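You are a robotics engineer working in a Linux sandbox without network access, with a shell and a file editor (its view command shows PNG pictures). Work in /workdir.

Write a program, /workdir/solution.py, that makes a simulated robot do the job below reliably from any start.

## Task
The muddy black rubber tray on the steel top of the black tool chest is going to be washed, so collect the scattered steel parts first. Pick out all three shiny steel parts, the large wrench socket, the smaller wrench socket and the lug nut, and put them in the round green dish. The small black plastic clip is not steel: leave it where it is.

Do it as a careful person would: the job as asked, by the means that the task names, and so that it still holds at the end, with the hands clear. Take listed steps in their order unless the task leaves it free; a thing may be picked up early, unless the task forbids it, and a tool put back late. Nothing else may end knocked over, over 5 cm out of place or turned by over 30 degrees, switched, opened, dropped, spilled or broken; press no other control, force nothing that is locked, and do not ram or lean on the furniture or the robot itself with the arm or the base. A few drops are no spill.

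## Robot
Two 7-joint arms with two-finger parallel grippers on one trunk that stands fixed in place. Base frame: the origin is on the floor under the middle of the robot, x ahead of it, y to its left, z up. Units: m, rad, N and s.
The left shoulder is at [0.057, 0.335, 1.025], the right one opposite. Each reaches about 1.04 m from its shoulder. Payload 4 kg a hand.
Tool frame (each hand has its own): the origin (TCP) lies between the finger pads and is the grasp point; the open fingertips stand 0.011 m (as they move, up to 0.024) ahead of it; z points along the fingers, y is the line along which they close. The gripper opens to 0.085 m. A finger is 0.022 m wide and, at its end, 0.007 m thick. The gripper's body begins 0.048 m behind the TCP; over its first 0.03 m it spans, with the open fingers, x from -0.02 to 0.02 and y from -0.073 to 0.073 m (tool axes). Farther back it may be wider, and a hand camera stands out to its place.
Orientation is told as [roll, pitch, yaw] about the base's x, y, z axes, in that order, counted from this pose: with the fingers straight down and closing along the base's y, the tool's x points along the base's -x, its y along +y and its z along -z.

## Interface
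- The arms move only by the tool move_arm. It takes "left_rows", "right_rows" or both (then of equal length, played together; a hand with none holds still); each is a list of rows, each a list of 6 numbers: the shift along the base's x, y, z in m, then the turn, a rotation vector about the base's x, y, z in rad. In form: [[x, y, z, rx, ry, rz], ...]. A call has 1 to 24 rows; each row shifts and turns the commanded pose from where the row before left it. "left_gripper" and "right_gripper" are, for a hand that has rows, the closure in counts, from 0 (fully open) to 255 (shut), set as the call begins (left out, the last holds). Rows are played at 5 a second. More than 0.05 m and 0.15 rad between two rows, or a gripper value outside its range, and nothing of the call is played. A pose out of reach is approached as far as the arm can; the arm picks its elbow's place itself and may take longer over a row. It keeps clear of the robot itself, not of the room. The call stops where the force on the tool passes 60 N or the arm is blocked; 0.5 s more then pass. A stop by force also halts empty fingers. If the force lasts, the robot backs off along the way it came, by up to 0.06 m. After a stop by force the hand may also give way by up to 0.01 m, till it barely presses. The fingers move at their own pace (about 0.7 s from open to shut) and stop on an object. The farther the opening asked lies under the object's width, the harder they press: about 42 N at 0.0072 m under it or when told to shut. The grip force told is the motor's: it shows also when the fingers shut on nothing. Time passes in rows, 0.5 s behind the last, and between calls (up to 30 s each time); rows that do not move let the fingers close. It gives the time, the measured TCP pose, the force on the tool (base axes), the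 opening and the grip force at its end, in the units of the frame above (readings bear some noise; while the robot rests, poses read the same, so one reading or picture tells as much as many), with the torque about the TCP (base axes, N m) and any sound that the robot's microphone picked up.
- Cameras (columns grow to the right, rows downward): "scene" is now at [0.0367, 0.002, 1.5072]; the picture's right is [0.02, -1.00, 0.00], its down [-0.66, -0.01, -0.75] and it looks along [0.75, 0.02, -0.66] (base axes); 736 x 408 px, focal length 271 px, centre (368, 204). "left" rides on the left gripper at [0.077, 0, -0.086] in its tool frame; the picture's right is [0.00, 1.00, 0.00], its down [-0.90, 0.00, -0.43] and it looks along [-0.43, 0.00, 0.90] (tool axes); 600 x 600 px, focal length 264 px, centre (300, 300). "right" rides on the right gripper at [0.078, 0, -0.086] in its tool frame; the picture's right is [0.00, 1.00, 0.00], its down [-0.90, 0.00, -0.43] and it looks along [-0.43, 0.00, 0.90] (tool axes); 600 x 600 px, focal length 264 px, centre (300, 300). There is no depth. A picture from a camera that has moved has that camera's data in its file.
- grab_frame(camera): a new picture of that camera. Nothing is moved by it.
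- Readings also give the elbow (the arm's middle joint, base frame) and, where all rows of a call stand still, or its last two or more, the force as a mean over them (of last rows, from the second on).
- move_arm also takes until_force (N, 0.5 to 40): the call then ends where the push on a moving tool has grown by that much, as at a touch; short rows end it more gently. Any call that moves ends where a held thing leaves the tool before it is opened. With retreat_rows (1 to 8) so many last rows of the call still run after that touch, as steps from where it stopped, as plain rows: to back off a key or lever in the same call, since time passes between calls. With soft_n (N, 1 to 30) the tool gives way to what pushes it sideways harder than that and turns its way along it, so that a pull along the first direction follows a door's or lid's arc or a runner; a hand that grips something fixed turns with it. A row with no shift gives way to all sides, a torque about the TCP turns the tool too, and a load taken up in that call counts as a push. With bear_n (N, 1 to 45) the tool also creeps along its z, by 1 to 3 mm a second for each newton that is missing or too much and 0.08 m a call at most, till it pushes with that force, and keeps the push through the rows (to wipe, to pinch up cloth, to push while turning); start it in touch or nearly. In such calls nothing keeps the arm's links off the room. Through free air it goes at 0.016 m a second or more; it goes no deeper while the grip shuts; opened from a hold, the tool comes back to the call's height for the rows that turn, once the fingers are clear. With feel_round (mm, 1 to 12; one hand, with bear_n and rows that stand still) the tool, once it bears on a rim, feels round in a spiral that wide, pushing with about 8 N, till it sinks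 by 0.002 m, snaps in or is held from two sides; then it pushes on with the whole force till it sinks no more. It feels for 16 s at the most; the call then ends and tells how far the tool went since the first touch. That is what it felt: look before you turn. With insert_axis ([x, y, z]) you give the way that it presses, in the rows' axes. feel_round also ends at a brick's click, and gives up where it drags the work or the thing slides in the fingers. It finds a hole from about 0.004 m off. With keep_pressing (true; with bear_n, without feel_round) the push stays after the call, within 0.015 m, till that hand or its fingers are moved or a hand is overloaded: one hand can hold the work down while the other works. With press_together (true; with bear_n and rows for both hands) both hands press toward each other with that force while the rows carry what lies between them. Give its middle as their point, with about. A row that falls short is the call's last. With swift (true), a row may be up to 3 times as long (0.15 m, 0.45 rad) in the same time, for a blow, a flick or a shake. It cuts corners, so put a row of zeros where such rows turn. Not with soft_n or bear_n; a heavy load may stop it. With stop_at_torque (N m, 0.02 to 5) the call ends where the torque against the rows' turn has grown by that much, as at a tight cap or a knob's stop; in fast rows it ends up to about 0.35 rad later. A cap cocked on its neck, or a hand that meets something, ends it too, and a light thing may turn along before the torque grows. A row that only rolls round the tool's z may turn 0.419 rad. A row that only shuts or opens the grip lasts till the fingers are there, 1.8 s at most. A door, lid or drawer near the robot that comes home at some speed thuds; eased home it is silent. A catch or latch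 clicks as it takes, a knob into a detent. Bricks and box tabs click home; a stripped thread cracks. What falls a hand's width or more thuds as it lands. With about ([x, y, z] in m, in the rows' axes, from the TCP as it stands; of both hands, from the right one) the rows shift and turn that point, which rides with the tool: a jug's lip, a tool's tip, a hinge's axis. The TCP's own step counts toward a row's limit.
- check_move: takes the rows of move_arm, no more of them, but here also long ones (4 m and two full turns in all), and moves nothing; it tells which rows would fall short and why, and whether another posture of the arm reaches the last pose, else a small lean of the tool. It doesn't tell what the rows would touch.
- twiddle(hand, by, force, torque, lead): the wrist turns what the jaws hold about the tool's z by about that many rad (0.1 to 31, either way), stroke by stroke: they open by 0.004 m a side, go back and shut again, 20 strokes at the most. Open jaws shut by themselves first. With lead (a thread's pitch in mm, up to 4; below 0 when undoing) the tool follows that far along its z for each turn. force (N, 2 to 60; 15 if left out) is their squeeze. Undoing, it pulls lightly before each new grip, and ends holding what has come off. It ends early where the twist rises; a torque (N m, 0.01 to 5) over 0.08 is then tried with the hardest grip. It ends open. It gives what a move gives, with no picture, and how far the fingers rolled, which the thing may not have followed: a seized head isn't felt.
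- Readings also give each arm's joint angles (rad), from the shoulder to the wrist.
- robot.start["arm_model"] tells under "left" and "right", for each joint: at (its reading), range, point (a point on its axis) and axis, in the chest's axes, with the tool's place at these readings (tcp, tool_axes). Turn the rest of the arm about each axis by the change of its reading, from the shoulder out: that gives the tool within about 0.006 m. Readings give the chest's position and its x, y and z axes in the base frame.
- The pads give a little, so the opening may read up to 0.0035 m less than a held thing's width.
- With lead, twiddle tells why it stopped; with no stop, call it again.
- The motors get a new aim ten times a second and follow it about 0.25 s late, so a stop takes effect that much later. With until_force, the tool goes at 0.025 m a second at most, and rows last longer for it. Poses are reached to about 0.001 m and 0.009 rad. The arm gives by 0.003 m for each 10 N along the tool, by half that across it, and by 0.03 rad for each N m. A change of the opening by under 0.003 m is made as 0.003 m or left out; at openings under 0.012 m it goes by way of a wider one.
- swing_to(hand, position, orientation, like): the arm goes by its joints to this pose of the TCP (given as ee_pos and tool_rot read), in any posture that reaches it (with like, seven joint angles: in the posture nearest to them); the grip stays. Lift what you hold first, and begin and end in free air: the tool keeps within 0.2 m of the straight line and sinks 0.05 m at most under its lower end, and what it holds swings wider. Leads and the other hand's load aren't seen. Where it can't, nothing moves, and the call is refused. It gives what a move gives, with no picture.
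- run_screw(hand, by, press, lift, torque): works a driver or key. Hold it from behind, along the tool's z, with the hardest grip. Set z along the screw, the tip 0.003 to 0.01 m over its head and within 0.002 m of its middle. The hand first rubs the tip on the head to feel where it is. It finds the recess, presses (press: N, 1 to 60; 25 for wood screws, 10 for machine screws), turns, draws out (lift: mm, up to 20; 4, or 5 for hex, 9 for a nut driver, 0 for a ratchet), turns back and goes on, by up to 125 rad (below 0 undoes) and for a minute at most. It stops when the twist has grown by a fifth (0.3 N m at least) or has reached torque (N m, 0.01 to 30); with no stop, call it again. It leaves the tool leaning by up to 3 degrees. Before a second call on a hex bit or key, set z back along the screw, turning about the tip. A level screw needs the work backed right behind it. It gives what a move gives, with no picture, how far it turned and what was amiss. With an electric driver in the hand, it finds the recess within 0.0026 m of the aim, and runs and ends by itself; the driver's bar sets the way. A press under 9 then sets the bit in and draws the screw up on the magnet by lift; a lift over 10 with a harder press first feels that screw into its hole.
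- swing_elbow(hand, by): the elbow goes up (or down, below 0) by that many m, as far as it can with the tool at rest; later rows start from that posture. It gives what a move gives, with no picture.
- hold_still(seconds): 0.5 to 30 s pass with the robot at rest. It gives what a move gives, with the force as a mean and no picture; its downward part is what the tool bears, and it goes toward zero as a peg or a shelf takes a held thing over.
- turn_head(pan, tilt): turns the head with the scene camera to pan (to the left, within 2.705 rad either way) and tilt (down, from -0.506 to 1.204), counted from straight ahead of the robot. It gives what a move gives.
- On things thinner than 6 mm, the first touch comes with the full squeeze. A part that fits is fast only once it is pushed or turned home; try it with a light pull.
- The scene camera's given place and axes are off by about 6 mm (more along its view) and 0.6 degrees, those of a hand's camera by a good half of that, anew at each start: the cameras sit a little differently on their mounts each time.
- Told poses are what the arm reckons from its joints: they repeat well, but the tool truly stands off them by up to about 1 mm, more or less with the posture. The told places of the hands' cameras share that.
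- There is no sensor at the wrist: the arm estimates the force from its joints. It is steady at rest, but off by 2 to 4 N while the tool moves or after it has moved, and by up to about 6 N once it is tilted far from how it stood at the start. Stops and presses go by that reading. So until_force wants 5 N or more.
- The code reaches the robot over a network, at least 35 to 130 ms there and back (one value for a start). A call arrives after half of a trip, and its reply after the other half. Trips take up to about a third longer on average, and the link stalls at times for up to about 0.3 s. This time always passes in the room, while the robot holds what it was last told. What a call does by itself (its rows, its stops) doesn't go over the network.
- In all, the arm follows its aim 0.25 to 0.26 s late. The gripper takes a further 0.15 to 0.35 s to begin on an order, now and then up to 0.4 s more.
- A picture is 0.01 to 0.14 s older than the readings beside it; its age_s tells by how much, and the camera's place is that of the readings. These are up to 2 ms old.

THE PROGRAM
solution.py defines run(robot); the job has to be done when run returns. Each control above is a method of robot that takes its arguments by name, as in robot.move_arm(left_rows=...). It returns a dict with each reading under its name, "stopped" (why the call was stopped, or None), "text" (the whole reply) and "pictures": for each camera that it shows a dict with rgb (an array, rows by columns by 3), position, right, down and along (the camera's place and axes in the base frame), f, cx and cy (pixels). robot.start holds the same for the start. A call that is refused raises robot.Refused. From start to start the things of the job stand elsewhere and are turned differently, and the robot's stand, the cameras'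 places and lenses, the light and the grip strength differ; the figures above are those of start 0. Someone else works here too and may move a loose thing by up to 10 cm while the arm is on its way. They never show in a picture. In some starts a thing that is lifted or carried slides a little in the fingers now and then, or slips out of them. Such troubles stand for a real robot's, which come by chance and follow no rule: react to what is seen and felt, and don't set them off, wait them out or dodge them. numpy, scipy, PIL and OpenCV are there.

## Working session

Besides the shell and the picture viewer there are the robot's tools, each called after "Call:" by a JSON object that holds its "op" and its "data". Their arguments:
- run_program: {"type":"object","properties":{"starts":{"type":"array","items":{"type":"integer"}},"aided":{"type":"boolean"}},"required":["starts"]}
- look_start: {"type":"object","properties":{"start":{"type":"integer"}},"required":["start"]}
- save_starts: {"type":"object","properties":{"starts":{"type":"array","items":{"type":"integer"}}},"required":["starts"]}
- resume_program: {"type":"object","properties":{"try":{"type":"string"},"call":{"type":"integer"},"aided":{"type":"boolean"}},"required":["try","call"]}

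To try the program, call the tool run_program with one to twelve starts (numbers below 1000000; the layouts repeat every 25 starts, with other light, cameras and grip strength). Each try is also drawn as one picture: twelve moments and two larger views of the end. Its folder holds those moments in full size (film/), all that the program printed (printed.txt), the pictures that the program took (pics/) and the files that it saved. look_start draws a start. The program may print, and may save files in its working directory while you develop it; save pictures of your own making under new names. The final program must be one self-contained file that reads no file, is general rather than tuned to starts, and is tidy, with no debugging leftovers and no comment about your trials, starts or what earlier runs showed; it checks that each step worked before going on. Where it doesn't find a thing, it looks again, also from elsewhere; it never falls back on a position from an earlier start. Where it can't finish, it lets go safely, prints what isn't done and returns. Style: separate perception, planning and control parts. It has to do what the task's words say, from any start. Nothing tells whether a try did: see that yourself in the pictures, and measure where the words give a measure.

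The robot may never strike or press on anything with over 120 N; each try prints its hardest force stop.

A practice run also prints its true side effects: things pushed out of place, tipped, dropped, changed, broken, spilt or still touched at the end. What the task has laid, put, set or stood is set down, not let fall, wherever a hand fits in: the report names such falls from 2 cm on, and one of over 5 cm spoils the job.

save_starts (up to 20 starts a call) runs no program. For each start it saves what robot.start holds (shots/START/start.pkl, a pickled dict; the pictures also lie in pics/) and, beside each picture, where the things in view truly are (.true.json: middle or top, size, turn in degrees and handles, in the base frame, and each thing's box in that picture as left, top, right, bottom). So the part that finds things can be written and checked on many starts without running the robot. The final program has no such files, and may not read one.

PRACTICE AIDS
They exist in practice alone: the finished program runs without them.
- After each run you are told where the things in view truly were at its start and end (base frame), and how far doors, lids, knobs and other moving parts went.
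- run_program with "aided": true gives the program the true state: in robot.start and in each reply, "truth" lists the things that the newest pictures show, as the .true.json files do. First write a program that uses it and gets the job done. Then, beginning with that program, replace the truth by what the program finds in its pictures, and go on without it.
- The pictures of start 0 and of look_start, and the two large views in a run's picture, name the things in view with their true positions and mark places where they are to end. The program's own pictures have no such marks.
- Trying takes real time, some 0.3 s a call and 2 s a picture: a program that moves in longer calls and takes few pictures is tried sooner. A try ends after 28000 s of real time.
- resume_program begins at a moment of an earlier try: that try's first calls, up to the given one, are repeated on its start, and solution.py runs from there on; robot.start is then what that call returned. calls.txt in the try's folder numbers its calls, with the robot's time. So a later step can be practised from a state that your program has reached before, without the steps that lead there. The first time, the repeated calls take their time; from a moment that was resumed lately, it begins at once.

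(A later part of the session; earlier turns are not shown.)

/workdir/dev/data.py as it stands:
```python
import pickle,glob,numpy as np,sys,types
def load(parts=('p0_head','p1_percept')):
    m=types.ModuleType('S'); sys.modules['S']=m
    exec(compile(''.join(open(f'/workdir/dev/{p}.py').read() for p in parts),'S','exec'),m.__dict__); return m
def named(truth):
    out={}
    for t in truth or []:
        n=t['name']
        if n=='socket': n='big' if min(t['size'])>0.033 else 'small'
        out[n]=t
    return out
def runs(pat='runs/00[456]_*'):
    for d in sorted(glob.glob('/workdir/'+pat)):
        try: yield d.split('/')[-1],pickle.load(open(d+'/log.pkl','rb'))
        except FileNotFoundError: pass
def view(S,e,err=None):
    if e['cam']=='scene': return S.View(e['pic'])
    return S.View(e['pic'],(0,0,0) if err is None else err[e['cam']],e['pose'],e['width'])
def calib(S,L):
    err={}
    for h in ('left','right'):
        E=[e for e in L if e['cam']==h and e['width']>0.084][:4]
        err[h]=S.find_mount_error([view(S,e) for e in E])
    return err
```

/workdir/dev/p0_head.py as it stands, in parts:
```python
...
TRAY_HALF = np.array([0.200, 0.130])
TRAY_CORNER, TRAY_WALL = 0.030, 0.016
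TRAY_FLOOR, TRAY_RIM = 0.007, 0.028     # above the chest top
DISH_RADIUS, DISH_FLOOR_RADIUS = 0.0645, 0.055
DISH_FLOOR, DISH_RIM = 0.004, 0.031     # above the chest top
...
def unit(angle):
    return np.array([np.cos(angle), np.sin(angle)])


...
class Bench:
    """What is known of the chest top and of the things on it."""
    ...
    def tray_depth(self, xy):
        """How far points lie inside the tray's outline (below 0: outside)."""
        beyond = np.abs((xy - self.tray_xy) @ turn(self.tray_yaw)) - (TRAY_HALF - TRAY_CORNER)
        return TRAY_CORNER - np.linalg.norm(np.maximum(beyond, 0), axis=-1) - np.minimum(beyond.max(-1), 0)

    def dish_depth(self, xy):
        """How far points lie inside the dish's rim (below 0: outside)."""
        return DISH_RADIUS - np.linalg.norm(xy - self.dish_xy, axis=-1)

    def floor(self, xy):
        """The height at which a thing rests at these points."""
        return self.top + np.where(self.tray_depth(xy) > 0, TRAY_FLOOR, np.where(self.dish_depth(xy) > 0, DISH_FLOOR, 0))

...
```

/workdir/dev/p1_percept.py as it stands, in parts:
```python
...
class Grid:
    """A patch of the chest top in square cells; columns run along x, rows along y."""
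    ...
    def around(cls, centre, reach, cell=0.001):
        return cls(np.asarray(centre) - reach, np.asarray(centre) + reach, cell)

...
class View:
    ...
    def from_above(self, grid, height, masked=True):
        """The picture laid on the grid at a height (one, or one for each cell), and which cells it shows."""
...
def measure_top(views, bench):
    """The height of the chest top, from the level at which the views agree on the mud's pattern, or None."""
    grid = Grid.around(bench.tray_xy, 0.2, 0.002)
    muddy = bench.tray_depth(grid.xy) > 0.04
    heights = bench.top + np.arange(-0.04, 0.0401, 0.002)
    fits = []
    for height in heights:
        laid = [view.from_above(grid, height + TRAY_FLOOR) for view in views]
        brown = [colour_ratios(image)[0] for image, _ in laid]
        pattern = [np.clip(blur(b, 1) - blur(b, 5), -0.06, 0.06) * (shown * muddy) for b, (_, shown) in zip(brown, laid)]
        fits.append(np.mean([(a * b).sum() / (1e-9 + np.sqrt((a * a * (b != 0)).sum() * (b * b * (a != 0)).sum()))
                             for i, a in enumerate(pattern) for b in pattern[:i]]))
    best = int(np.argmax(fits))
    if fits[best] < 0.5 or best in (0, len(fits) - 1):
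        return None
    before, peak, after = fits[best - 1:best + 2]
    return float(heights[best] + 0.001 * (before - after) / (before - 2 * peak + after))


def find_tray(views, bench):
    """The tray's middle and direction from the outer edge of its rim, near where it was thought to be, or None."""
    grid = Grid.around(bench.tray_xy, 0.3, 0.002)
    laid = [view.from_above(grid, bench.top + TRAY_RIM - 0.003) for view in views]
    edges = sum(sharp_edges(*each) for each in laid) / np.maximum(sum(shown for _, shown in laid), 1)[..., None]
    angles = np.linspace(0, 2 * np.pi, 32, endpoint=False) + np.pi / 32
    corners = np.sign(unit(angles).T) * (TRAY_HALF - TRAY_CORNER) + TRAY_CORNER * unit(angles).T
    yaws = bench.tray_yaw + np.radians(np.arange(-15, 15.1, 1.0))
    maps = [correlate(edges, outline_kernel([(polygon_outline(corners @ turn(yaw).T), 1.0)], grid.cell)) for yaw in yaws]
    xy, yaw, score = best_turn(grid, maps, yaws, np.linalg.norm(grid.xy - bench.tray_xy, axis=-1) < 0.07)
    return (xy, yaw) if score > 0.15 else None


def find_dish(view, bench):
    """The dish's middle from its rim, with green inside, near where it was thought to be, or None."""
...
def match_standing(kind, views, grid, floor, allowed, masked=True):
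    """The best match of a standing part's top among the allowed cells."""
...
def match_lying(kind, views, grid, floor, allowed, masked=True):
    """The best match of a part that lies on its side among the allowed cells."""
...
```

```bash
cd /workdir; cat > dev/t2.py <<'E'
import sys; sys.path.insert(0,'dev')
from data import *
S=load()
# per-view position error with true heights; and triangulated height
mm=lambda a:np.round(1e3*np.asarray(a),1)
allz=[]
for name,L in runs('runs/006_*'):
    err=calib(S,L)
    out=[]
    for n,k in zip(('big','small','lug nut'),S.KINDS):
        rays=[];s=''
        for e in L:
            if e['tag']!='survey' and e['tag']!='hover '+n: continue
            T=named(e['truth'])
            if n not in T or T[n]['tilt']>5: continue
            c=np.array(T[n]['centre'][:2])
            if e['tag']=='survey': c0=c
            if np.linalg.norm(c-c0)>0.001: continue
            v=view(S,e,err); g=S.Grid.around(c,0.04,0.0005)
            p=S.match_standing(k,[v],g,1.023,np.linalg.norm(g.xy-c,axis=-1)<0.012)
            if p.score<0.25: continue
            s+=f" {e['tag'][0]}{mm(p.xy-c)}"
            d=np.array([*p.xy,1.023+k.length])-v.position; rays.append((v.position,d/np.linalg.norm(d)))
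        if len(rays)>=3:
            A=sum(np.eye(3)-np.outer(d,d) for o,d in rays); b=sum((np.eye(3)-np.outer(d,d))@o for o,d in rays)
            X=np.linalg.solve(A,b); s+=f" tri {mm(X-[*c0,1.023+k.length])}"; allz.append(X-[*c0,1.023+k.length])
        print(name,n,s)
print(mm(np.mean(allz,0)),mm(np.std(allz,0)))
E
python dev/t2.py
```

```text
006_start25 big  s[4. 2.] s[5.5 1.5] s[4. 1.] h[2.  0.5] tri [ 2.7 -0.2  2.4]
006_start25 small  s[3. 0.] s[ 2.5 -0.5] s[2.5 0.5] h[2. 0.] tri [2.4 0.  0.2]
006_start25 lug nut  s[4.5 1. ] s[6. 0.] s[3.5 0.5] h[2.5 0.5] tri [2.7 0.1 2.9]
006_start27 big  s[-2.5 -2.5] s[-2.5 -1.5] s[-2. -1.] h[-1.  -0.5] tri [-1.2 -0.4 -1.7]
006_start27 small  s[-1.5 -0.5] s[-1.5 -0.5] s[-1.5 -0.5] h[-1.  -0.5] tri [-1.3 -0.5 -0.1]
006_start27 lug nut  s[-2. -1.] s[-2.  -0.5] s[-2.  -0.5] h[-1.  -0.5] tri [-1.3 -0.5 -1.1]
006_start28 big  s[0.5 4. ] s[2.  3.5] s[1.  2.5] h[1. 1.] tri [0.1 1.3 2.4]
006_start28 small  s[1.  1.5] s[2.  1.5] s[2.  0.5] h[1. 1.] tri [1.4 1.2 0.6]
006_start28 lug nut  s[0.5 4. ] s[2.5 2.5] s[1.5 1.5] h[1.5 0.5] tri [0.4 1.6 2.6]
006_start29 big  s[-1.5 -1. ] s[-1.5  0. ] s[-1.5  0. ] tri [-1.   0.4 -0.9]
006_start29 small  s[-1.  0.] s[-1.  0.] h[-1.   0.5] tri [-1.   0.2  0.2]
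006_start29 lug nut  s[-1.5  0.5] s[-0.5  0.5] s[-2.  0.] h[-1.   0.5] tri [-1.5  0.3  0.4]
006_start30 big  s[2.5 2.5] s[1.5 1. ] s[1.5 1.5] h[-0.5  1. ] tri [0.5 0.4 1.7]
006_start30 small  s[0.5 1. ] s[-1.  0.] s[-1.  1.] h[-0.  1.] tri [-0.5  0.9  0.7]
006_start30 lug nut  s[2.5 1.5] s[1. 0.] s[0.5 1. ] h[-0.   1.5] tri [0.3 0.7 1.6]
006_start31 big  s[ 1.5 -2. ] s[ 2.  -1.5] s[ 1.5 -2. ] tri [ 1.6 -1.8  0.1]
006_start31 small  s[ 1. -2.] s[ 1. -2.] s[ 1.  -1.5] h[ 0.5 -2. ] tri [ 0.9 -1.9 -0.2]
006_start31 lug nut  s[ 1.5 -1.5] s[ 2. -2.] s[ 1. -2.] h[ 1.  -1.5] tri [ 0.9 -1.9  1. ]
006_start32 big  s[-1.5  4.5] s[-0.5  4.5] s[-1.5  3.5] h[-1.5  3.5] tri [-1.7  3.4  1. ]
006_start32 small  s[-0.  3.] s[0.5 3. ] s[-0.   2.5] h[-0.5  3. ] tri [-0.1  3.   0.7]
006_start32 lug nut  s[-0.5  4.5] s[1. 4.] s[-0.5  3.5] h[-0.5  3.5] tri [-0.8  3.6  1.5]
006_start34 big  s[-1. -1.] s[-1. -1.] s[-1.  -1.5] h[-1. -1.] tri [-1.  -1.1 -0.1]
006_start34 small  s[-1.  -0.5] s[-1.  -0.5] s[-1. -1.] h[-1. -1.] tri [-1.  -0.7  0. ]
006_start34 lug nut  s[-1.  0.] s[-0.5 -1. ] s[-1. -1.] h[-1.  -0.5] tri [-1.3 -0.8  0.9]
006_start35 big  s[-1.5  0.5] s[-0.5  1.5] s[-1.  0.] h[-1.5  0. ] tri [-1.4  0.2  0.6]
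006_start35 small  s[-1.  0.] s[0.  0.5] h[-1.  0.] tri [-0.7  0.2 -0.1]
006_start35 lug nut  s[-1.  1.] s[1. 1.] s[-0.5  0.5] tri [-0.9  0.6  1.3]
006_start36 big  s[-4.  2.] s[-3.5  2.5] s[-3.  2.] h[-1.5  1.5] tri [-2.7  2.4 -0.6]
006_start36 small  s[-2.  2.] s[-1.   2.5] h[-2.   1.5] tri [-1.6  2.  -0.2]
006_start36 lug nut  s[-3.  3.] s[-2.  3.] s[-2.5  2. ] h[-2.   1.5] tri [-2.6  2.3  0.4]
[-0.3  0.5  0.6] [1.4 1.4 1.1]
```

```bash
cd /workdir; cat > dev/t3.py <<'E'
import sys; sys.path.insert(0,'dev')
from data import *
import cv2
S=load()
name,L=list(runs('runs/006_start34'))[0]
err=calib(S,L)
T={}
for e in L:
    if e['tag'] in('start','scene','survey'): T.update(named(e['truth']))
print(T['molded floor liner'])
c=np.array(T['molded floor liner']['centre'][:2])
g=S.Grid.around(c,np.array([0.17,0.24]),0.0008)
ims=[]
for e in [e for e in L if e['tag']=='survey']:
    v=view(S,e,err); im,sh=v.from_above(g,1.044)
    im=255*(im/255)**0.6
    im=im*(0.6+0.4*sh[...,None])
    b=S.Bench(tray_xy=c,tray_yaw=np.pi/2); d=b.tray_depth(g.xy)
    m=(np.abs(d)<0.0004)&((np.indices(d.shape).sum(0)//4)%2==0); im[m]=(255,0,0)
    ims.append(im[::-1])
cv2.imwrite('a.png',np.hstack(ims)[...,::-1])
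E
python dev/t3.py
```

```text
{'name': 'molded floor liner', 'centre': [0.575, 0.032, 1.03], 'size': [0.4, 0.26, 0.028], 'yaw': -90.0, 'tilt': 0, 'foot_top_z': [1.016, 1.044]}[ WARN:0@0.793] global loadsave.cpp:1063 imwrite_ Unsupported depth image for selected encoder is fallbacked to CV_8U.
```

View /workdir/a.png

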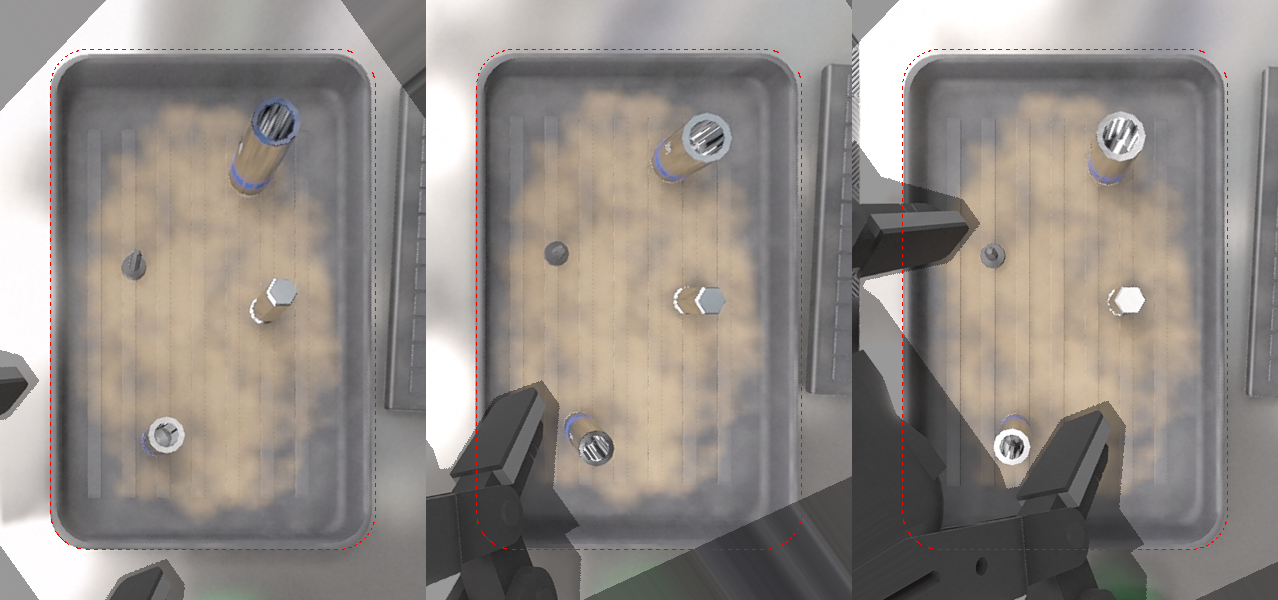

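```bash
cd /workdir; python - <<'E'
import re
p='dev/p0_head.py'; s=open(p).read()
s=s.replace("TRAY_FLOOR, TRAY_RIM = 0.007, 0.028     # above the chest top","TRAY_FLOOR, TRAY_MUD, TRAY_RIM = 0.007, 0.0115, 0.028   # above the chest top")
open(p,'w').write(s)
p='dev/p1_percept.py'; s=open(p).read()
s=s.replace("view.from_above(grid, height + TRAY_FLOOR) for view in views]\n        brown","view.from_above(grid, height + TRAY_MUD) for view in views]\n        brown")
s=s.replace("bench.top + TRAY_RIM - 0.003) for view","bench.top + TRAY_RIM - 0.001) for view")
s=s.replace("(TRAY_HALF - TRAY_CORNER) + TRAY_CORNER * unit(angles).T","(TRAY_HALF - TRAY_CORNER) + (TRAY_CORNER - 0.003) * unit(angles).T")
open(p,'w').write(s)
E
python dev/t1.py | grep 006
cat > dev/t4.py <<'E'
import sys; sys.path.insert(0,'dev')
from data import *
S=load()
mm=lambda a:np.round(1e3*np.asarray(a)).astype(int)
for name,L in runs():
    err=calib(S,L); s=name
    for e in L:
        if e['cam']=='scene' or e['tag']=='start': continue
        T=named(e['truth'])
        if 'detergent dish' not in T: continue
        c=np.array(T['detergent dish']['centre'][:2])
        v=view(S,e,err); b=S.Bench(dish_xy=c+[0.02,-0.03])
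        if np.linalg.norm(v.position[:2]-c)>0.25: continue
        xy=S.find_dish(v,b)
        s+=f" {e['tag'][:3]}{'-' if xy is None else mm(xy-c)}"
    print(s)
E
python dev/t4.py
```

```text
006_start25 cal [-4  0 -2] tray [-16  -3] 96 dish [-22  -1] top 1.0168 tray [6 3] 90 | big [4 1] 0.66/0.26 small [3 0] 0.69/0.32 lug nut [3 0] 0.55/0.23 clip [4 0] 0.67 3.6s
006_start27 cal [-1  1  2] tray [-4  2] 93 dish [-11   0] top 1.0152 tray [0 0] 90 | big [-2 -1] 0.71/0.26 small [-1 -1] 0.77/0.30 lug nut [-2 -1] 0.64/0.17 clip [-1 -1] 0.75 3.9s
006_start28 cal [-4 -4  1] tray [ 9 11] 94 dish [0 0] top 1.0181 tray [3 1] 90 | big [0 2] 0.68/0.23 small [1 2] 0.75/0.31 lug nut [0 2] 0.63/0.17 clip [1 2] 0.68 3.8s
006_start29 cal [-2  1  1] tray [17  4] 94 dish [ 9 -6] top 1.0161 tray [ 1 -2] 90 | big [-1  0] 0.68/0.23 small [0 1] 0.60/0.29 lug nut [-1  1] 0.60/0.25 clip [0 1] 0.68 3.8s
006_start30 cal [ 0 -3  4] tray [4 3] 93 dish [-6  1] top 1.0167 tray [2 5] 89 | big [1 1] 0.68/0.28 small [0 1] 0.80/0.31 lug nut [0 1] 0.59/0.17 clip [1 2] 0.66 4.0s
006_start31 cal [ 3  0 -3] tray [3 7] 95 dish [5 6] top 1.0166 tray [ 3 -1] 90 | big [ 1 -2] 0.72/0.24 small [ 0 -2] 0.65/0.30 lug nut [ 0 -2] 0.62/0.18 clip [ 1 -2] 0.74 4.1s
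006_start32 cal [-1 -2 -1] tray [-4  7] 94 dish [-8  7] top 1.0167 tray [2 5] 91 | big [-2  4] 0.66/0.27 small [0 3] 0.78/0.31 lug nut [-1  4] 0.61/0.23 clip [-1  4] 0.68 4.0s
006_start34 cal [1 0 7] tray [ 2 -1] 95 dish [ 4 -1] top 1.0161 tray [ 2 -1] 90 | big [-1 -1] 0.70/0.27 small [-1 -1] 0.81/0.31 lug nut [-1 -1] 0.64/0.17 clip [ 0 -1] 0.70 4.2s
006_start35 cal [-2  2  3] tray [ 2 12] 94 dish [-3 15] top 1.0166 tray [2 0] 90 | big [-2  0] 0.67/0.27 small [-1  1] 0.75/0.31 lug nut [-1  1] 0.58/0.17 clip [-1  0] 0.66 4.3s
006_start36 cal [-4  2  1] tray [10  7] 94 dish [ 8 -3] top 1.0164 tray [0 1] 91 | big [-4  2] 0.69/0.25 small [-2  2] 0.73/0.30 lug nut [-3  3] 0.62/0.25 clip [-3  2] 0.69 4.1s
004_start0 car[3 0] set[3 0] ope[3 0] aft[ 2 -3] car[ 4 -1] set[ 3 -1] ope[ 3 -1] aft[2 2] car[3 0] set[2 1] ope[2 1] aft[-2  0]
004_start1 car[3 1] set[3 2] ope[3 1] aft[-3  0] car[2 2] set[2 0] ope[2 0] aft[-3  1] car[ 2 -1] set[ 2 -1] ope[ 2 -1] aft[-3  0]
004_start2 car[4 2] set[4 2] ope[4 2] aft[-2  0] car[4 1] set[4 1] ope[4 1] aft[-2  2] car[ 3 -1] set[ 3 -1] ope[ 3 -1] aft[-2  2]
005_start10 car[ 3 -3] aft[-2 -4] car[ 4 -4] aft[-2 -3] car[ 3 -5] aft[-2 -3]
005_start11 car[3 2] aft[-2  0] car[3 2] aft[-2  2] car[2 3] aft[-2  1]
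005_start3 car[ 2 -1] aft[-3 -1] car[ 2 -2] aft[-3 -1] car[ 2 -2] aft[-3 -1]
005_start4 car[ 2 -1] aft[-2  0] car[1 2] los[1 0] hov[2 4] dow- lif[1 4] car[3 0] aft[-2  1] car[ 3 -1] aft[-2  1]
005_start5 car[ 4 -1] aft[-1 -2] car[ 4 -1] aft[-1 -1] car[3 1] aft[-1 -1]
005_start6 car[3 0] aft[-3 -1] car[ 3 -1] aft[-2  0] car[ 2 -2] aft[-2  0]
005_start7 car[3 0] aft[-3 -2] car[ 2 -1] aft[-3  0] car[ 2 -2] aft[-3 -1]
005_start8 car[4 0] aft[-1 -2] car[ 4 -2] aft[3 2] car[ 4 -3] aft[-1 -1]
005_start9 sur- hov- dow- lif- car[1 1] aft[-5 -1] car[1 0] aft[-4  0] car[1 1] aft[-5  0]
006_start25 gap[ 3 -1] gap[ 2 -2] fin[ 6 -4] fin[ 1 -2] fin[ 1 -1] nea[ 6 -5] nea[2 3] nea[6 1] nea[ 1 -2] nea-
006_start27 gap[-2 -2] gap[-3 -1] fin[-2  4] fin[-1 -2] fin[-2 -1] fin[-3  2] fin[-3  1] nea[-3  1] nea- nea[-2 -1] nea[0 3] nea[1 0] nea[-3  1] nea[0 4] nea[2 2]
006_start28 gap[1 1] gap[4 6] fin[0 1] fin[0 0] nea[0 1] nea[-1  0] nea[ 5 -1]
006_start29 fin[-4  1] fin[-3  0] nea[ 0 -2] nea[-1 -2] nea[ 1 -1]
006_start30 gap[4 3] gap[ 3 -3] fin[4 3] fin[4 2] fin[-1  2] fin[-2  1] fin[ 1 -4] nea[3 3] nea[-1 -4] nea[ 1 -4] nea[-1  2] nea[-3  1] nea[3 4] nea[ 1 -4] nea[-2  4]
006_start31 gap[ 4 -5] gap[ 3 -6] fin[ 3 -5] fin[-1 -3] fin[ 3 -6] fin[ 3 -6] fin[0 1] nea[ 3 -5] nea[2 1] nea[ 4 -2] nea[ 3 -6] nea[1 1] nea[0 2]
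006_start32 gap[3 0] gap[5 0] fin[4 0] fin[-1  4] fin[-1  3] fin[0 3] nea[0 3] nea[2 9] nea[5 5] nea[-1  3] nea[4 0] nea[-1  4] nea[2 0] nea[1 8] nea[1 8]
006_start34 sur[0 3] gap[-1 -4] gap[-1 -4] hov- fin[ 0 -4] fin[-1  3] fin[ 0 -3] fin[ 0 -3] fin[ 2 -1] fin[1 2] nea[ 0 -3] nea[0 3] nea- nea[-4  0] nea[ 0 -3] nea[1 2] nea[ 1 -3] nea- nea-
006_start35 gap[ 3 -3] gap[-1  0] fin- fin- fin[-3  0] fin[-2  0] nea-
006_start36 gap[-1  6] gap[-2  1] fin[-1  7] fin[-2  1] fin[-3  4] fin[0 0] nea[-2  0] nea[-2  1] nea[-2  0] nea[-1  0] nea[1 1] nea[-3  3]
```

```bash
cd /workdir; cat > dev/t5.py <<'E'
import sys; sys.path.insert(0,'dev')
from data import *
import cv2
S=load()
ims=[]
for run in ('005_start11','005_start7'):
  name,L=list(runs('runs/'+run))[0]
  err=calib(S,L); row=[]
  for e in L:
    if e['tag'].split()[0] not in('carried','after'): continue
    T=named(e['truth']); c=np.array(T['detergent dish']['centre'][:2])
    g=S.Grid.around(c,0.085,0.0005)
    v=view(S,e,err); im,sh=v.from_above(g,1.047)
    im=255*(im/255)**0.7
    d=np.linalg.norm(g.xy-c,axis=-1)-0.0645
    m=(np.abs(d)<0.0003)&((np.indices(d.shape).sum(0)//4)%2==0); im[m]=(255,0,0)
    row.append(im[::-1])
  ims.append(np.hstack([row[i] for i in (0,1,4,5)]))
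cv2.imwrite('a.png',np.uint8(np.vstack(ims)[...,::-1]))
E
python dev/t5.py
```

```text
(no output)
```

View /workdir/a.png

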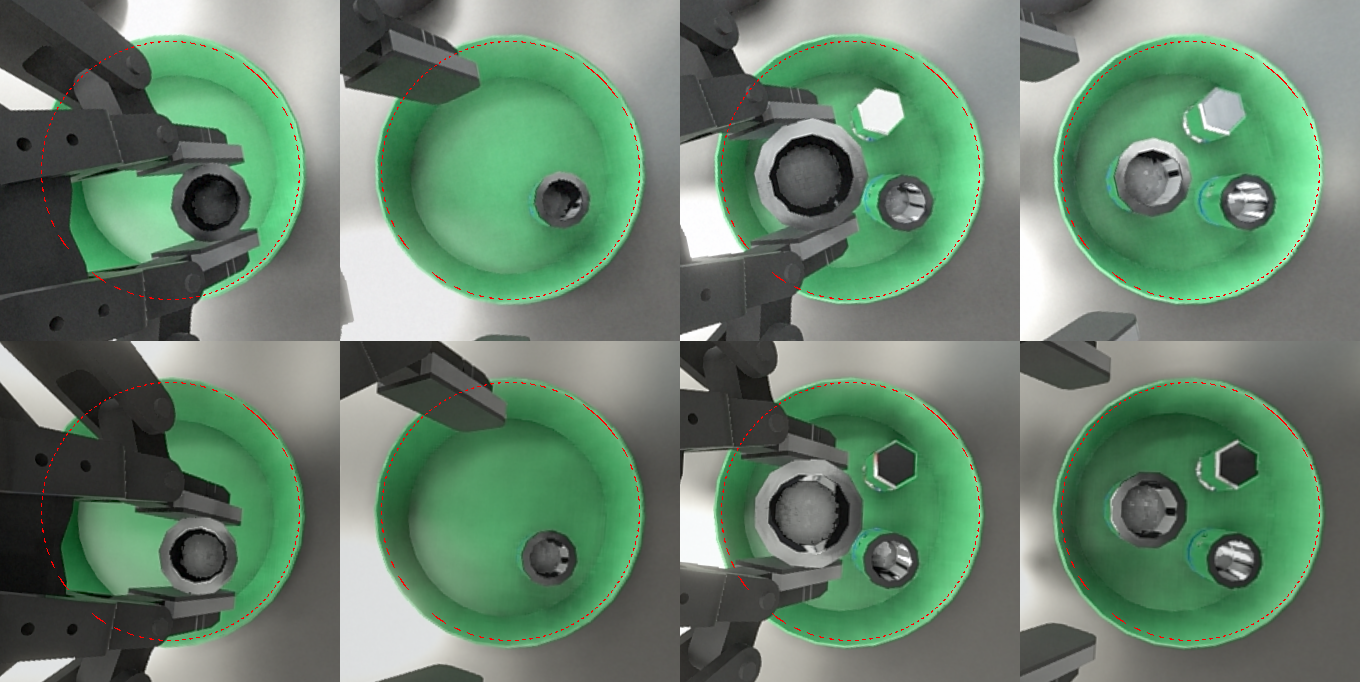

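```bash
cd /workdir; sed -i 's/DISH_RADIUS, DISH_FLOOR_RADIUS = 0.0645, 0.055/DISH_RADIUS, DISH_FLOOR_RADIUS = 0.067, 0.057/' dev/p0_head.py; python dev/t4.py | cut -c1-220
cat > dev/t6.py <<'E'
import sys; sys.path.insert(0,'dev')
from data import *
import time
S=load()
mm=lambda a:np.round(1e3*np.asarray(a)).astype(int)
K=dict(zip(('big','small','lug nut'),S.KINDS))
for name,L in runs('runs/006_*'):
    err=calib(S,L); T={}
    for i,e in enumerate(L):
        T.update(named(e['truth']))
        w=e['tag'].split(' ',1)
        if w[0] not in('find','near') or L[i-1]['tag']!=e['tag'] or L[i-2]['tag']==e['tag']: continue
        n=w[1]; k=K[n]; c=np.array(T[n]['centre'][:2])
        b=S.Bench(tray_xy=np.array(T['molded floor liner']['centre'][:2]),tray_yaw=np.pi/2,dish_xy=np.array(T['detergent dish']['centre'][:2]))
        V=[view(S,x,err) for x in L[i-1:i+1]]
        g=S.Grid.around(c,0.16); ok=np.linalg.norm(g.xy-c,axis=-1)<0.14
        for m in K:
            if m!=n: ok&=np.linalg.norm(g.xy-T[m]['centre'][:2],axis=-1)>K[m].width/2+0.008
        near=np.linalg.norm(g.xy-c,axis=-1)<0.012; far=ok&(np.linalg.norm(g.xy-c,axis=-1)>0.03)
        f=b.floor(g.xy); t0=time.time()
        s1,s2=S.match_standing(k,V,g,f,near),S.match_standing(k,V,g,f,far)
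        l1,l2=S.match_lying(k,V,g,f,near),S.match_lying(k,V,g,f,far)
        where='tray' if b.tray_depth(c)>0 else 'dish' if b.dish_depth(c)>0 else 'top'
        key=mm(np.linalg.norm(l2.xy-T['chest key']['centre'][:2])) if 'chest key' in T else -1
        print(f"{name[9:]} {w[0]} {n[:3]} {where:4} tilt {T[n]['tilt']:3} yaw {T[n]['yaw']%180:4.0f} | S {s1.score:.2f} {mm(s1.xy-c)} f {s2.score:.2f} | L {l1.score:.2f} {mm(l1.xy-c)} {np.degrees(l1.yaw)%180:.0f} f {l2.score:.2f} key {key} {(time.time()-t0)/2:.1f}s")
E
python dev/t6.py
```

```text
004_start0 car[ 0 -1] set[ 0 -1] ope[ 0 -1] aft[ 1 -1] car[1 0] set[ 0 -1] ope[ 0 -1] aft[ 0 -1] car[ 0 -1] set[-1 -1] ope[ 0 -1] aft[ 0 -1]
004_start1 car[0 0] set[0 0] ope[0 0] aft[0 0] car[0 1] set[0 1] ope[0 1] aft[0 0] car[0 0] set[-1  0] ope[-1  0] aft[0 0]
004_start2 car[1 1] set[1 2] ope[1 1] aft[1 1] car[1 2] set[1 1] ope[1 1] aft[1 1] car[1 1] set[1 1] ope[1 2] aft[1 1]
005_start10 car[ 0 -3] aft[ 0 -3] car[ 1 -3] aft[ 1 -3] car[ 0 -3] aft[ 1 -3]
005_start11 car[1 1] aft[0 1] car[1 1] aft[0 1] car[0 1] aft[0 0]
005_start3 car[-1 -1] aft[ 0 -1] car[-1  0] aft[-1 -1] car[-1 -1] aft[-1 -1]
005_start4 car[0 1] aft[1 1] car[-1  4] los[0 3] hov[-1  3] dow- lif[-1  3] car[1 1] aft[1 1] car[1 1] aft[0 1]
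005_start5 car[ 1 -2] aft[ 1 -2] car[ 1 -2] aft[ 2 -2] car[ 1 -2] aft[ 2 -2]
005_start6 car[ 0 -1] aft[0 0] car[0 0] aft[ 0 -1] car[0 0] aft[ 0 -1]
005_start7 car[ 0 -1] aft[ 0 -1] car[0 0] aft[ 0 -1] car[ 0 -1] aft[ 0 -1]
005_start8 car[ 2 -1] aft[ 2 -1] car[ 2 -1] aft[ 2 -1] car[ 2 -1] aft[ 2 -1]
005_start9 sur- hov- dow- lif- car[-2  0] aft[-2  0] car[-2  0] aft[-2 -1] car[-2  0] aft[-2  0]
006_start25 gap[ 6 -1] gap[ 6 -3] fin[ 4 -1] fin[ 4 -3] fin[4 0] nea[ 5 -1] nea[ 4 -1] nea[ 4 -1] nea[ 4 -2] nea-
006_start27 gap[-3  0] gap[-3  1] fin[-1  1] fin[-2  0] fin[-3  1] fin[-1  0] fin[-1  1] nea[-2  2] nea- nea[-2  1] nea[-2  2] nea[-1  1] nea[-1  0] nea[-1  1] nea[-1  0]
006_start28 gap[4 1] gap[4 2] fin[2 0] fin[3 1] nea[3 0] nea[2 0] nea[2 0]
006_start29 fin[-1  0] fin[-1  1] nea[-2  0] nea[-1  1] nea[-1  1]
006_start30 gap[2 0] gap[1 0] fin[2 0] fin[1 0] fin[1 1] fin[1 0] fin[0 0] nea[ 1 -1] nea[ 2 -1] nea[1 0] nea[1 1] nea[0 1] nea[1 1] nea[0 0] nea[-1  1]
006_start31 gap[ 2 -3] gap[ 1 -3] fin[ 1 -2] fin[ 2 -3] fin[ 2 -3] fin[ 2 -3] fin[ 2 -2] nea[ 1 -2] nea[ 1 -2] nea[ 1 -2] nea[ 2 -3] nea[ 1 -2] nea[ 2 -2]
006_start32 gap[2 3] gap[4 3] fin[3 3] fin[2 3] fin[2 3] fin[2 3] nea[2 3] nea[2 5] nea[2 5] nea[2 3] nea[2 3] nea[2 3] nea[2 3] nea[3 5] nea[3 3]
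006_start34 sur[-1  1] gap[-2 -1] gap[-1 -1] hov- fin[ 0 -1] fin[-1  0] fin[-2 -1] fin[-2 -1] fin[-1 -1] fin- nea[-1  0] nea[-2  1] nea- nea[-1 -1] nea[-2  0] nea[-1  0] nea[-1 -1] nea- nea-
006_start35 gap[1 0] gap[2 0] fin- fin- fin[0 0] fin[1 0] nea-
006_start36 gap[-3  3] gap[-1  4] fin[-1  4] fin[-1  4] fin[-1  3] fin[0 3] nea[-2  3] nea[-2  4] nea[-1  3] nea[-1  2] nea[-1  3] nea[0 2]
25 find sma top  tilt  90 yaw  123 | S 0.20 [-5 -4] f 0.13 | L 0.54 [ 4 -1] 30 f 0.16 key 323 2.7s
25 find lug tray tilt  52 yaw  122 | S 0.31 [ -1 -10] f 0.20 | L 0.17 [ 3 -1] 80 f 0.24 key 394 1.4s
25 find big tray tilt   0 yaw   77 | S 0.77 [4 1] f 0.19 | L 0.23 [10  4] 20 f 0.09 key 247 1.3s
25 near sma top  tilt  90 yaw  123 | S 0.22 [-8 -1] f 0.28 | L 0.48 [4 0] 30 f 0.16 key 294 2.8s
25 near lug tray tilt  52 yaw  122 | S 0.38 [ -1 -11] f 0.19 | L 0.17 [2 0] 80 f 0.22 key 394 1.4s
25 near big tray tilt   0 yaw   77 | S 0.80 [3 1] f 0.15 | L 0.23 [ 7 -1] 0 f 0.09 key 415 1.3s
27 find sma tray tilt  90 yaw    8 | S 0.20 [-7 -7] f 0.16 | L 0.37 [-1 -1] 100 f 0.18 key 355 2.9s
27 find lug top  tilt  90 yaw  171 | S 0.29 [-6  0] f 0.21 | L 0.23 [-5  1] 90 f 0.17 key 297 1.4s
27 find big dish tilt   0 yaw   45 | S 0.76 [-2  0] f 0.16 | L 0.21 [-2 -2] 170 f 0.20 key 262 1.3s
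27 near sma tray tilt  90 yaw    8 | S 0.21 [-8 -8] f 0.18 | L 0.42 [-1 -1] 100 f 0.18 key 357 2.9s
27 near lug top  tilt  90 yaw  171 | S 0.36 [-5  3] f 0.25 | L 0.24 [-7  1] 90 f 0.17 key 184 1.3s
27 near big dish tilt   0 yaw   45 | S 0.73 [-2  0] f 0.20 | L 0.24 [ 0 -1] 60 f 0.20 key 262 1.4s
28 find sma tray tilt   0 yaw   83 | S 0.83 [1 1] f 0.13 | L 0.29 [5 1] 30 f 0.18 key 482 2.9s
28 find lug dish tilt   0 yaw   50 | S 0.75 [2 0] f 0.16 | L 0.20 [0 4] 40 f 0.14 key 114 1.3s
28 find big tray tilt  90 yaw    8 | S 0.20 [-7  5] f 0.17 | L 0.43 [-1  6] 100 f 0.16 key 511 1.3s
28 near sma tray tilt   0 yaw   83 | S 0.87 [1 1] f 0.17 | L 0.23 [5 0] 30 f 0.18 key 482 2.7s
28 near lug dish tilt   0 yaw   50 | S 0.70 [2 0] f 0.16 | L 0.18 [ 1 -2] 100 f 0.13 key 132 1.2s
28 near big tray tilt  90 yaw    8 | S 0.22 [-7  6] f 0.11 | L 0.46 [-1  3] 100 f 0.14 key 516 1.3s
29 find sma dish tilt  90 yaw   51 | S 0.20 [-9  2] f 0.12 | L 0.63 [0 1] 140 f 0.11 key 271 2.6s
29 find lug tray tilt  90 yaw   88 | S 0.27 [-2 -6] f 0.23 | L 0.18 [0 0] 0 f 0.21 key 422 1.2s
29 find big tray tilt  90 yaw  171 | S 0.25 [-5 -9] f 0.22 | L 0.26 [ 3 11] 70 f 0.18 key 425 1.3s
29 near sma dish tilt  90 yaw   51 | S 0.18 [-4  8] f 0.13 | L 0.66 [1 2] 140 f 0.11 key 191 2.5s
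29 near lug tray tilt  90 yaw   88 | S 0.24 [1 0] f 0.24 | L 0.20 [0 4] 0 f 0.18 key 437 1.2s
29 near big tray tilt  90 yaw  171 | S 0.26 [-5 -6] f 0.24 | L 0.42 [-1  2] 80 f 0.16 key 418 1.3s
30 find sma top  tilt  90 yaw  127 | S 0.20 [-6 -5] f 0.15 | L 0.63 [1 2] 40 f 0.16 key 195 2.6s
30 find lug dish tilt   0 yaw   89 | S 0.72 [1 1] f 0.18 | L 0.22 [-4  1] 80 f 0.15 key 237 1.3s
30 find big tray tilt   0 yaw   74 | S 0.79 [0 1] f 0.15 | L 0.24 [-1  4] 50 f 0.16 key 345 1.3s
30 near sma top  tilt  90 yaw  127 | S 0.20 [-8 -2] f 0.28 | L 0.61 [1 2] 40 f 0.21 key 254 2.7s
30 near lug dish tilt   0 yaw   89 | S 0.71 [0 1] f 0.17 | L 0.20 [-4  1] 110 f 0.14 key 233 1.4s
30 near big tray tilt   0 yaw   74 | S 0.75 [0 1] f 0.13 | L 0.26 [2 4] 30 f 0.16 key 346 1.4s
31 find sma top  tilt   0 yaw  100 | S 0.70 [ 0 -2] f 0.17 | L 0.34 [ 2 -4] 10 f 0.20 key 288 2.6s
31 find lug top  tilt  90 yaw   42 | S 0.25 [-10  -6] f 0.19 | L 0.25 [ 1 -2] 140 f 0.16 key 195 1.4s
31 find big tray tilt   0 yaw   60 | S 0.80 [ 1 -2] f 0.17 | L 0.22 [6 3] 50 f 0.11 key 309 1.3s
31 near sma top  tilt   0 yaw  100 | S 0.72 [ 0 -2] f 0.17 | L 0.29 [ 1 -3] 20 f 0.19 key 290 2.7s
31 near lug top  tilt  90 yaw   42 | S 0.22 [ 0 -9] f 0.22 | L 0.24 [-1 -6] 140 f 0.26 key 263 1.3s
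31 near big tray tilt   0 yaw   60 | S 0.76 [ 1 -2] f 0.14 | L 0.24 [4 1] 0 f 0.11 key 309 1.2s
32 find sma top  tilt  90 yaw   55 | S 0.18 [-1 -3] f 0.17 | L 0.61 [4 1] 140 f 0.24 key 165 2.4s
32 find lug dish tilt  90 yaw   45 | S 0.24 [-7  8] f 0.18 | L 0.21 [0 1] 140 f 0.12 key 188 1.4s
32 find big top  tilt   0 yaw   69 | S 0.44 [1 3] f 0.23 | L 0.25 [3 4] 0 f 0.21 key 191 1.3s
32 near sma top  tilt  90 yaw   55 | S 0.20 [ 0 -5] f 0.25 | L 0.58 [2 3] 140 f 0.19 key 170 2.6s
32 near lug dish tilt  90 yaw   45 | S 0.25 [-6 10] f 0.17 | L 0.22 [ 4 10] 110 f 0.12 key 175 1.3s
32 near big top  tilt   0 yaw   69 | S 0.53 [0 3] f 0.23 | L 0.24 [4 2] 10 f 0.24 key 188 1.3s
34 find sma tray tilt  90 yaw  125 | S 0.15 [2 0] f 0.16 | L 0.50 [2 1] 40 f 0.15 key 324 2.8s
34 find lug top  tilt  90 yaw   24 | S 0.26 [-10   0] f 0.25 | L 0.18 [-6 -2] 110 f 0.20 key 305 1.4s
34 find big top  tilt   0 yaw   66 | S 0.66 [-1 -1] f 0.12 | L 0.33 [ 0 -2] 150 f 0.11 key 161 1.4s
34 near sma tray tilt  90 yaw  125 | S 0.16 [1 0] f 0.17 | L 0.46 [ 2 -1] 30 f 0.15 key 158 2.7s
34 near lug top  tilt  90 yaw   24 | S 0.28 [-7  2] f 0.24 | L 0.22 [-8 -1] 110 f 0.18 key 305 1.3s
34 near big top  tilt   0 yaw   66 | S 0.60 [-1 -1] f 0.14 | L 0.30 [-2 -2] 0 f 0.10 key 279 1.4s
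35 find sma top  tilt  90 yaw   15 | S 0.24 [-10   1] f 0.19 | L 0.46 [-2  3] 110 f 0.19 key 397 2.7s
35 find lug tray tilt  90 yaw   46 | S 0.00 [-160 -160] f 0.06 | L 0.00 [-160 -160] 0 f 0.04 key 302 1.3s
35 find big tray tilt   0 yaw   98 | S 0.71 [0 1] f 0.20 | L 0.21 [1 1] 20 f 0.16 key 392 1.3s
35 near sma top  tilt  90 yaw   15 | S 0.22 [-8  6] f 0.22 | L 0.56 [-1  1] 110 f 0.20 key 399 2.8s
35 near lug tray tilt  90 yaw   46 | S 0.32 [-2 -5] f 0.17 | L 0.18 [-2 -1] 140 f 0.21 key 373 1.4s
35 near big tray tilt   0 yaw   98 | S 0.77 [-1  1] f 0.18 | L 0.24 [1 3] 30 f 0.18 key 390 1.5s
36 find sma top  tilt  90 yaw  130 | S 0.22 [-3  6] f 0.16 | L 0.58 [2 5] 40 f 0.21 key 342 3.0s
36 find lug dish tilt  90 yaw   40 | S 0.29 [-8  3] f 0.17 | L 0.21 [-5  0] 130 f 0.23 key 380 1.4s
36 find big tray tilt   0 yaw   74 | S 0.77 [-3  2] f 0.14 | L 0.23 [-7  4] 90 f 0.13 key 519 1.4s
36 near sma top  tilt  90 yaw  130 | S 0.21 [0 5] f 0.26 | L 0.47 [1 4] 40 f 0.21 key 342 3.0s
36 near lug dish tilt  90 yaw   40 | S 0.25 [-10   6] f 0.17 | L 0.22 [-5 -1] 130 f 0.25 key 350 1.4s
36 near big tray tilt   0 yaw   74 | S 0.83 [-2  2] f 0.12 | L 0.23 [-3  4] 70 f 0.14 key 502 1.4s
```

```bash
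cd /workdir; cat > dev/t7.py <<'E'
import sys; sys.path.insert(0,'dev')
from data import *
for name,L in runs('runs/00[45]_*'):
    s=name[4:]
    for e in L:
        w=e['tag'].split(' ',1)
        if w[0] in('down','lifted','carried') and e['width']>0.012:
            T=named(e['truth'])
            if w[1] not in T: continue
            p,R=e['pose']; t=T[w[1]]; d=np.array(t['centre'])-p
            u=R[:2,2]/np.linalg.norm(R[:2,2])
            s+=f" {w[0][0]}:{1e3*d[:2]@u:.0f},{1e3*d[2]:.0f},t{t['tilt']}"+(' |' if w[0]=='carried' else '')
    print(s)
E
python dev/t7.py
```

```text
start0 d:7,-13,t0 l:7,-13,t0 c:8,-13,t0 | d:7,-15,t0 l:8,-15,t0 c:8,-15,t1 | d:8,-10,t0 l:8,-9,t0 c:8,-9,t0 |
start1 d:7,-13,t0 l:7,-13,t0 c:7,-12,t1 | d:8,-15,t0 l:7,-14,t1 c:7,-17,t1 | d:8,-11,t0 l:8,-11,t0 c:8,-11,t0 | d:7,-11,t0 l:7,-10,t0 c:7,-10,t0 |
start2 d:7,-13,t0 l:7,-12,t0 c:7,-12,t0 | d:7,-14,t0 l:7,-14,t0 c:7,-14,t0 | d:7,-12,t0 l:7,-11,t0 c:7,-11,t1 |
start10 d:7,-13,t0 l:8,-13,t0 c:7,-13,t1 | d:6,-15,t0 l:7,-15,t0 c:7,-15,t0 | d:6,-11,t0 l:7,-11,t0 d:7,-7,t90 l:6,-7,t90 c:5,-13,t75 |
start11 d:7,-13,t0 l:7,-13,t0 c:6,-13,t0 | d:7,-15,t0 l:7,-14,t0 c:8,-14,t0 | d:7,-10,t0 l:7,-10,t0 c:7,-10,t0 |
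start3 d:7,-14,t0 l:7,-15,t0 c:7,-19,t0 | d:6,-15,t0 l:6,-16,t0 c:7,-15,t0 | d:7,-10,t0 d:8,-10,t0 l:8,-10,t0 c:9,-10,t1 |
start4 d:7,-13,t0 l:7,-12,t0 d:8,-13,t0 l:17,-27,t3 c:15,-33,t3 | d:7,-15,t0 l:6,-15,t2 d:7,-21,t90 l:7,-22,t90 c:6,-21,t90 | d:7,-9,t0 d:7,-11,t0 l:7,-11,t0 c:7,-15,t1 |
start5 d:7,-14,t0 l:7,-13,t0 c:7,-13,t0 | d:7,-15,t0 l:7,-15,t1 c:8,-18,t1 | d:7,-8,t0 l:8,-12,t1 c:7,-14,t2 |
start6 d:7,-12,t0 l:7,-11,t0 c:7,-12,t0 | d:7,-14,t0 l:6,-14,t0 c:6,-14,t0 | d:7,-12,t0 l:6,-12,t0 c:7,-12,t0 |
start7 d:7,-12,t0 l:7,-12,t0 c:6,-12,t0 | d:7,-15,t0 l:8,-14,t0 c:8,-14,t0 | d:7,-10,t0 l:7,-10,t0 c:7,-10,t0 |
start8 d:7,-12,t0 l:7,-12,t0 c:6,-12,t0 | d:8,-13,t0 l:8,-14,t0 c:8,-14,t0 | d:7,-10,t0 l:8,-10,t0 c:8,-9,t1 | d:6,-11,t0 l:6,-11,t0 c:5,-11,t1 |
start9 d:7,-14,t0 l:7,-13,t0 c:6,-12,t0 | d:7,-15,t0 l:7,-15,t1 c:6,-17,t0 | d:7,-11,t0 l:7,-11,t0 c:8,-15,t0 |
```

```bash
cd /workdir; cat > dev/t8.py <<'E'
import sys; sys.path.insert(0,'dev')
from data import *
import cv2
S=load()
tiles=[]
for name,L in runs('runs/006_*'):
    err=calib(S,L); T={}; row=[]
    for i,e in enumerate(L):
        T.update(named(e['truth']))
        if e['tag'] not in('find lug nut','near lug nut') or T['lug nut']['tilt']<20: continue
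        t=T['lug nut']; c=np.array(t['centre'][:2]); g=S.Grid.around(c,0.03,0.0004)
        im,sh=view(S,e,err).from_above(g,t['centre'][2]+0.003)
        row.append((255*(im/255)**0.7)[::-1][:150,:150])
    if row: tiles.append(np.vstack(row[:5])); print(name,t)
cv2.imwrite('a.png',np.uint8(np.hstack(tiles)[...,::-1]))
E
python dev/t8.py
```

```text
006_start25 {'name': 'lug nut', 'centre': [0.723, -0.053, 1.041], 'size': [0.022, 0.019, 0.032], 'yaw': -58.0, 'tilt': 52, 'foot_top_z': [1.019, 1.062]}
006_start27 {'name': 'lug nut', 'centre': [0.679, -0.226, 1.026], 'size': [0.022, 0.019, 0.032], 'yaw': 171.0, 'tilt': 90, 'foot_top_z': [1.011, 1.04]}
006_start29 {'name': 'lug nut', 'centre': [0.569, 0.075, 1.033], 'size': [0.022, 0.019, 0.032], 'yaw': -92.0, 'tilt': 90, 'foot_top_z': [1.023, 1.042]}
006_start31 {'name': 'lug nut', 'centre': [0.595, -0.188, 1.026], 'size': [0.022, 0.019, 0.032], 'yaw': -138.0, 'tilt': 90, 'foot_top_z': [1.011, 1.04]}
006_start32 {'name': 'lug nut', 'centre': [0.706, -0.333, 1.03], 'size': [0.022, 0.019, 0.032], 'yaw': -135.0, 'tilt': 90, 'foot_top_z': [1.02, 1.039]}
006_start34 {'name': 'lug nut', 'centre': [0.613, -0.211, 1.026], 'size': [0.022, 0.019, 0.032], 'yaw': 24.0, 'tilt': 90, 'foot_top_z': [1.016, 1.035]}
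006_start35 {'name': 'lug nut', 'centre': [0.607, -0.048, 1.033], 'size': [0.022, 0.019, 0.032], 'yaw': -134.0, 'tilt': 90, 'foot_top_z': [1.018, 1.047]}
006_start36 {'name': 'lug nut', 'centre': [0.77, -0.142, 1.03], 'size': [0.022, 0.019, 0.032], 'yaw': -140.0, 'tilt': 90, 'foot_top_z': [1.02, 1.039]}
```

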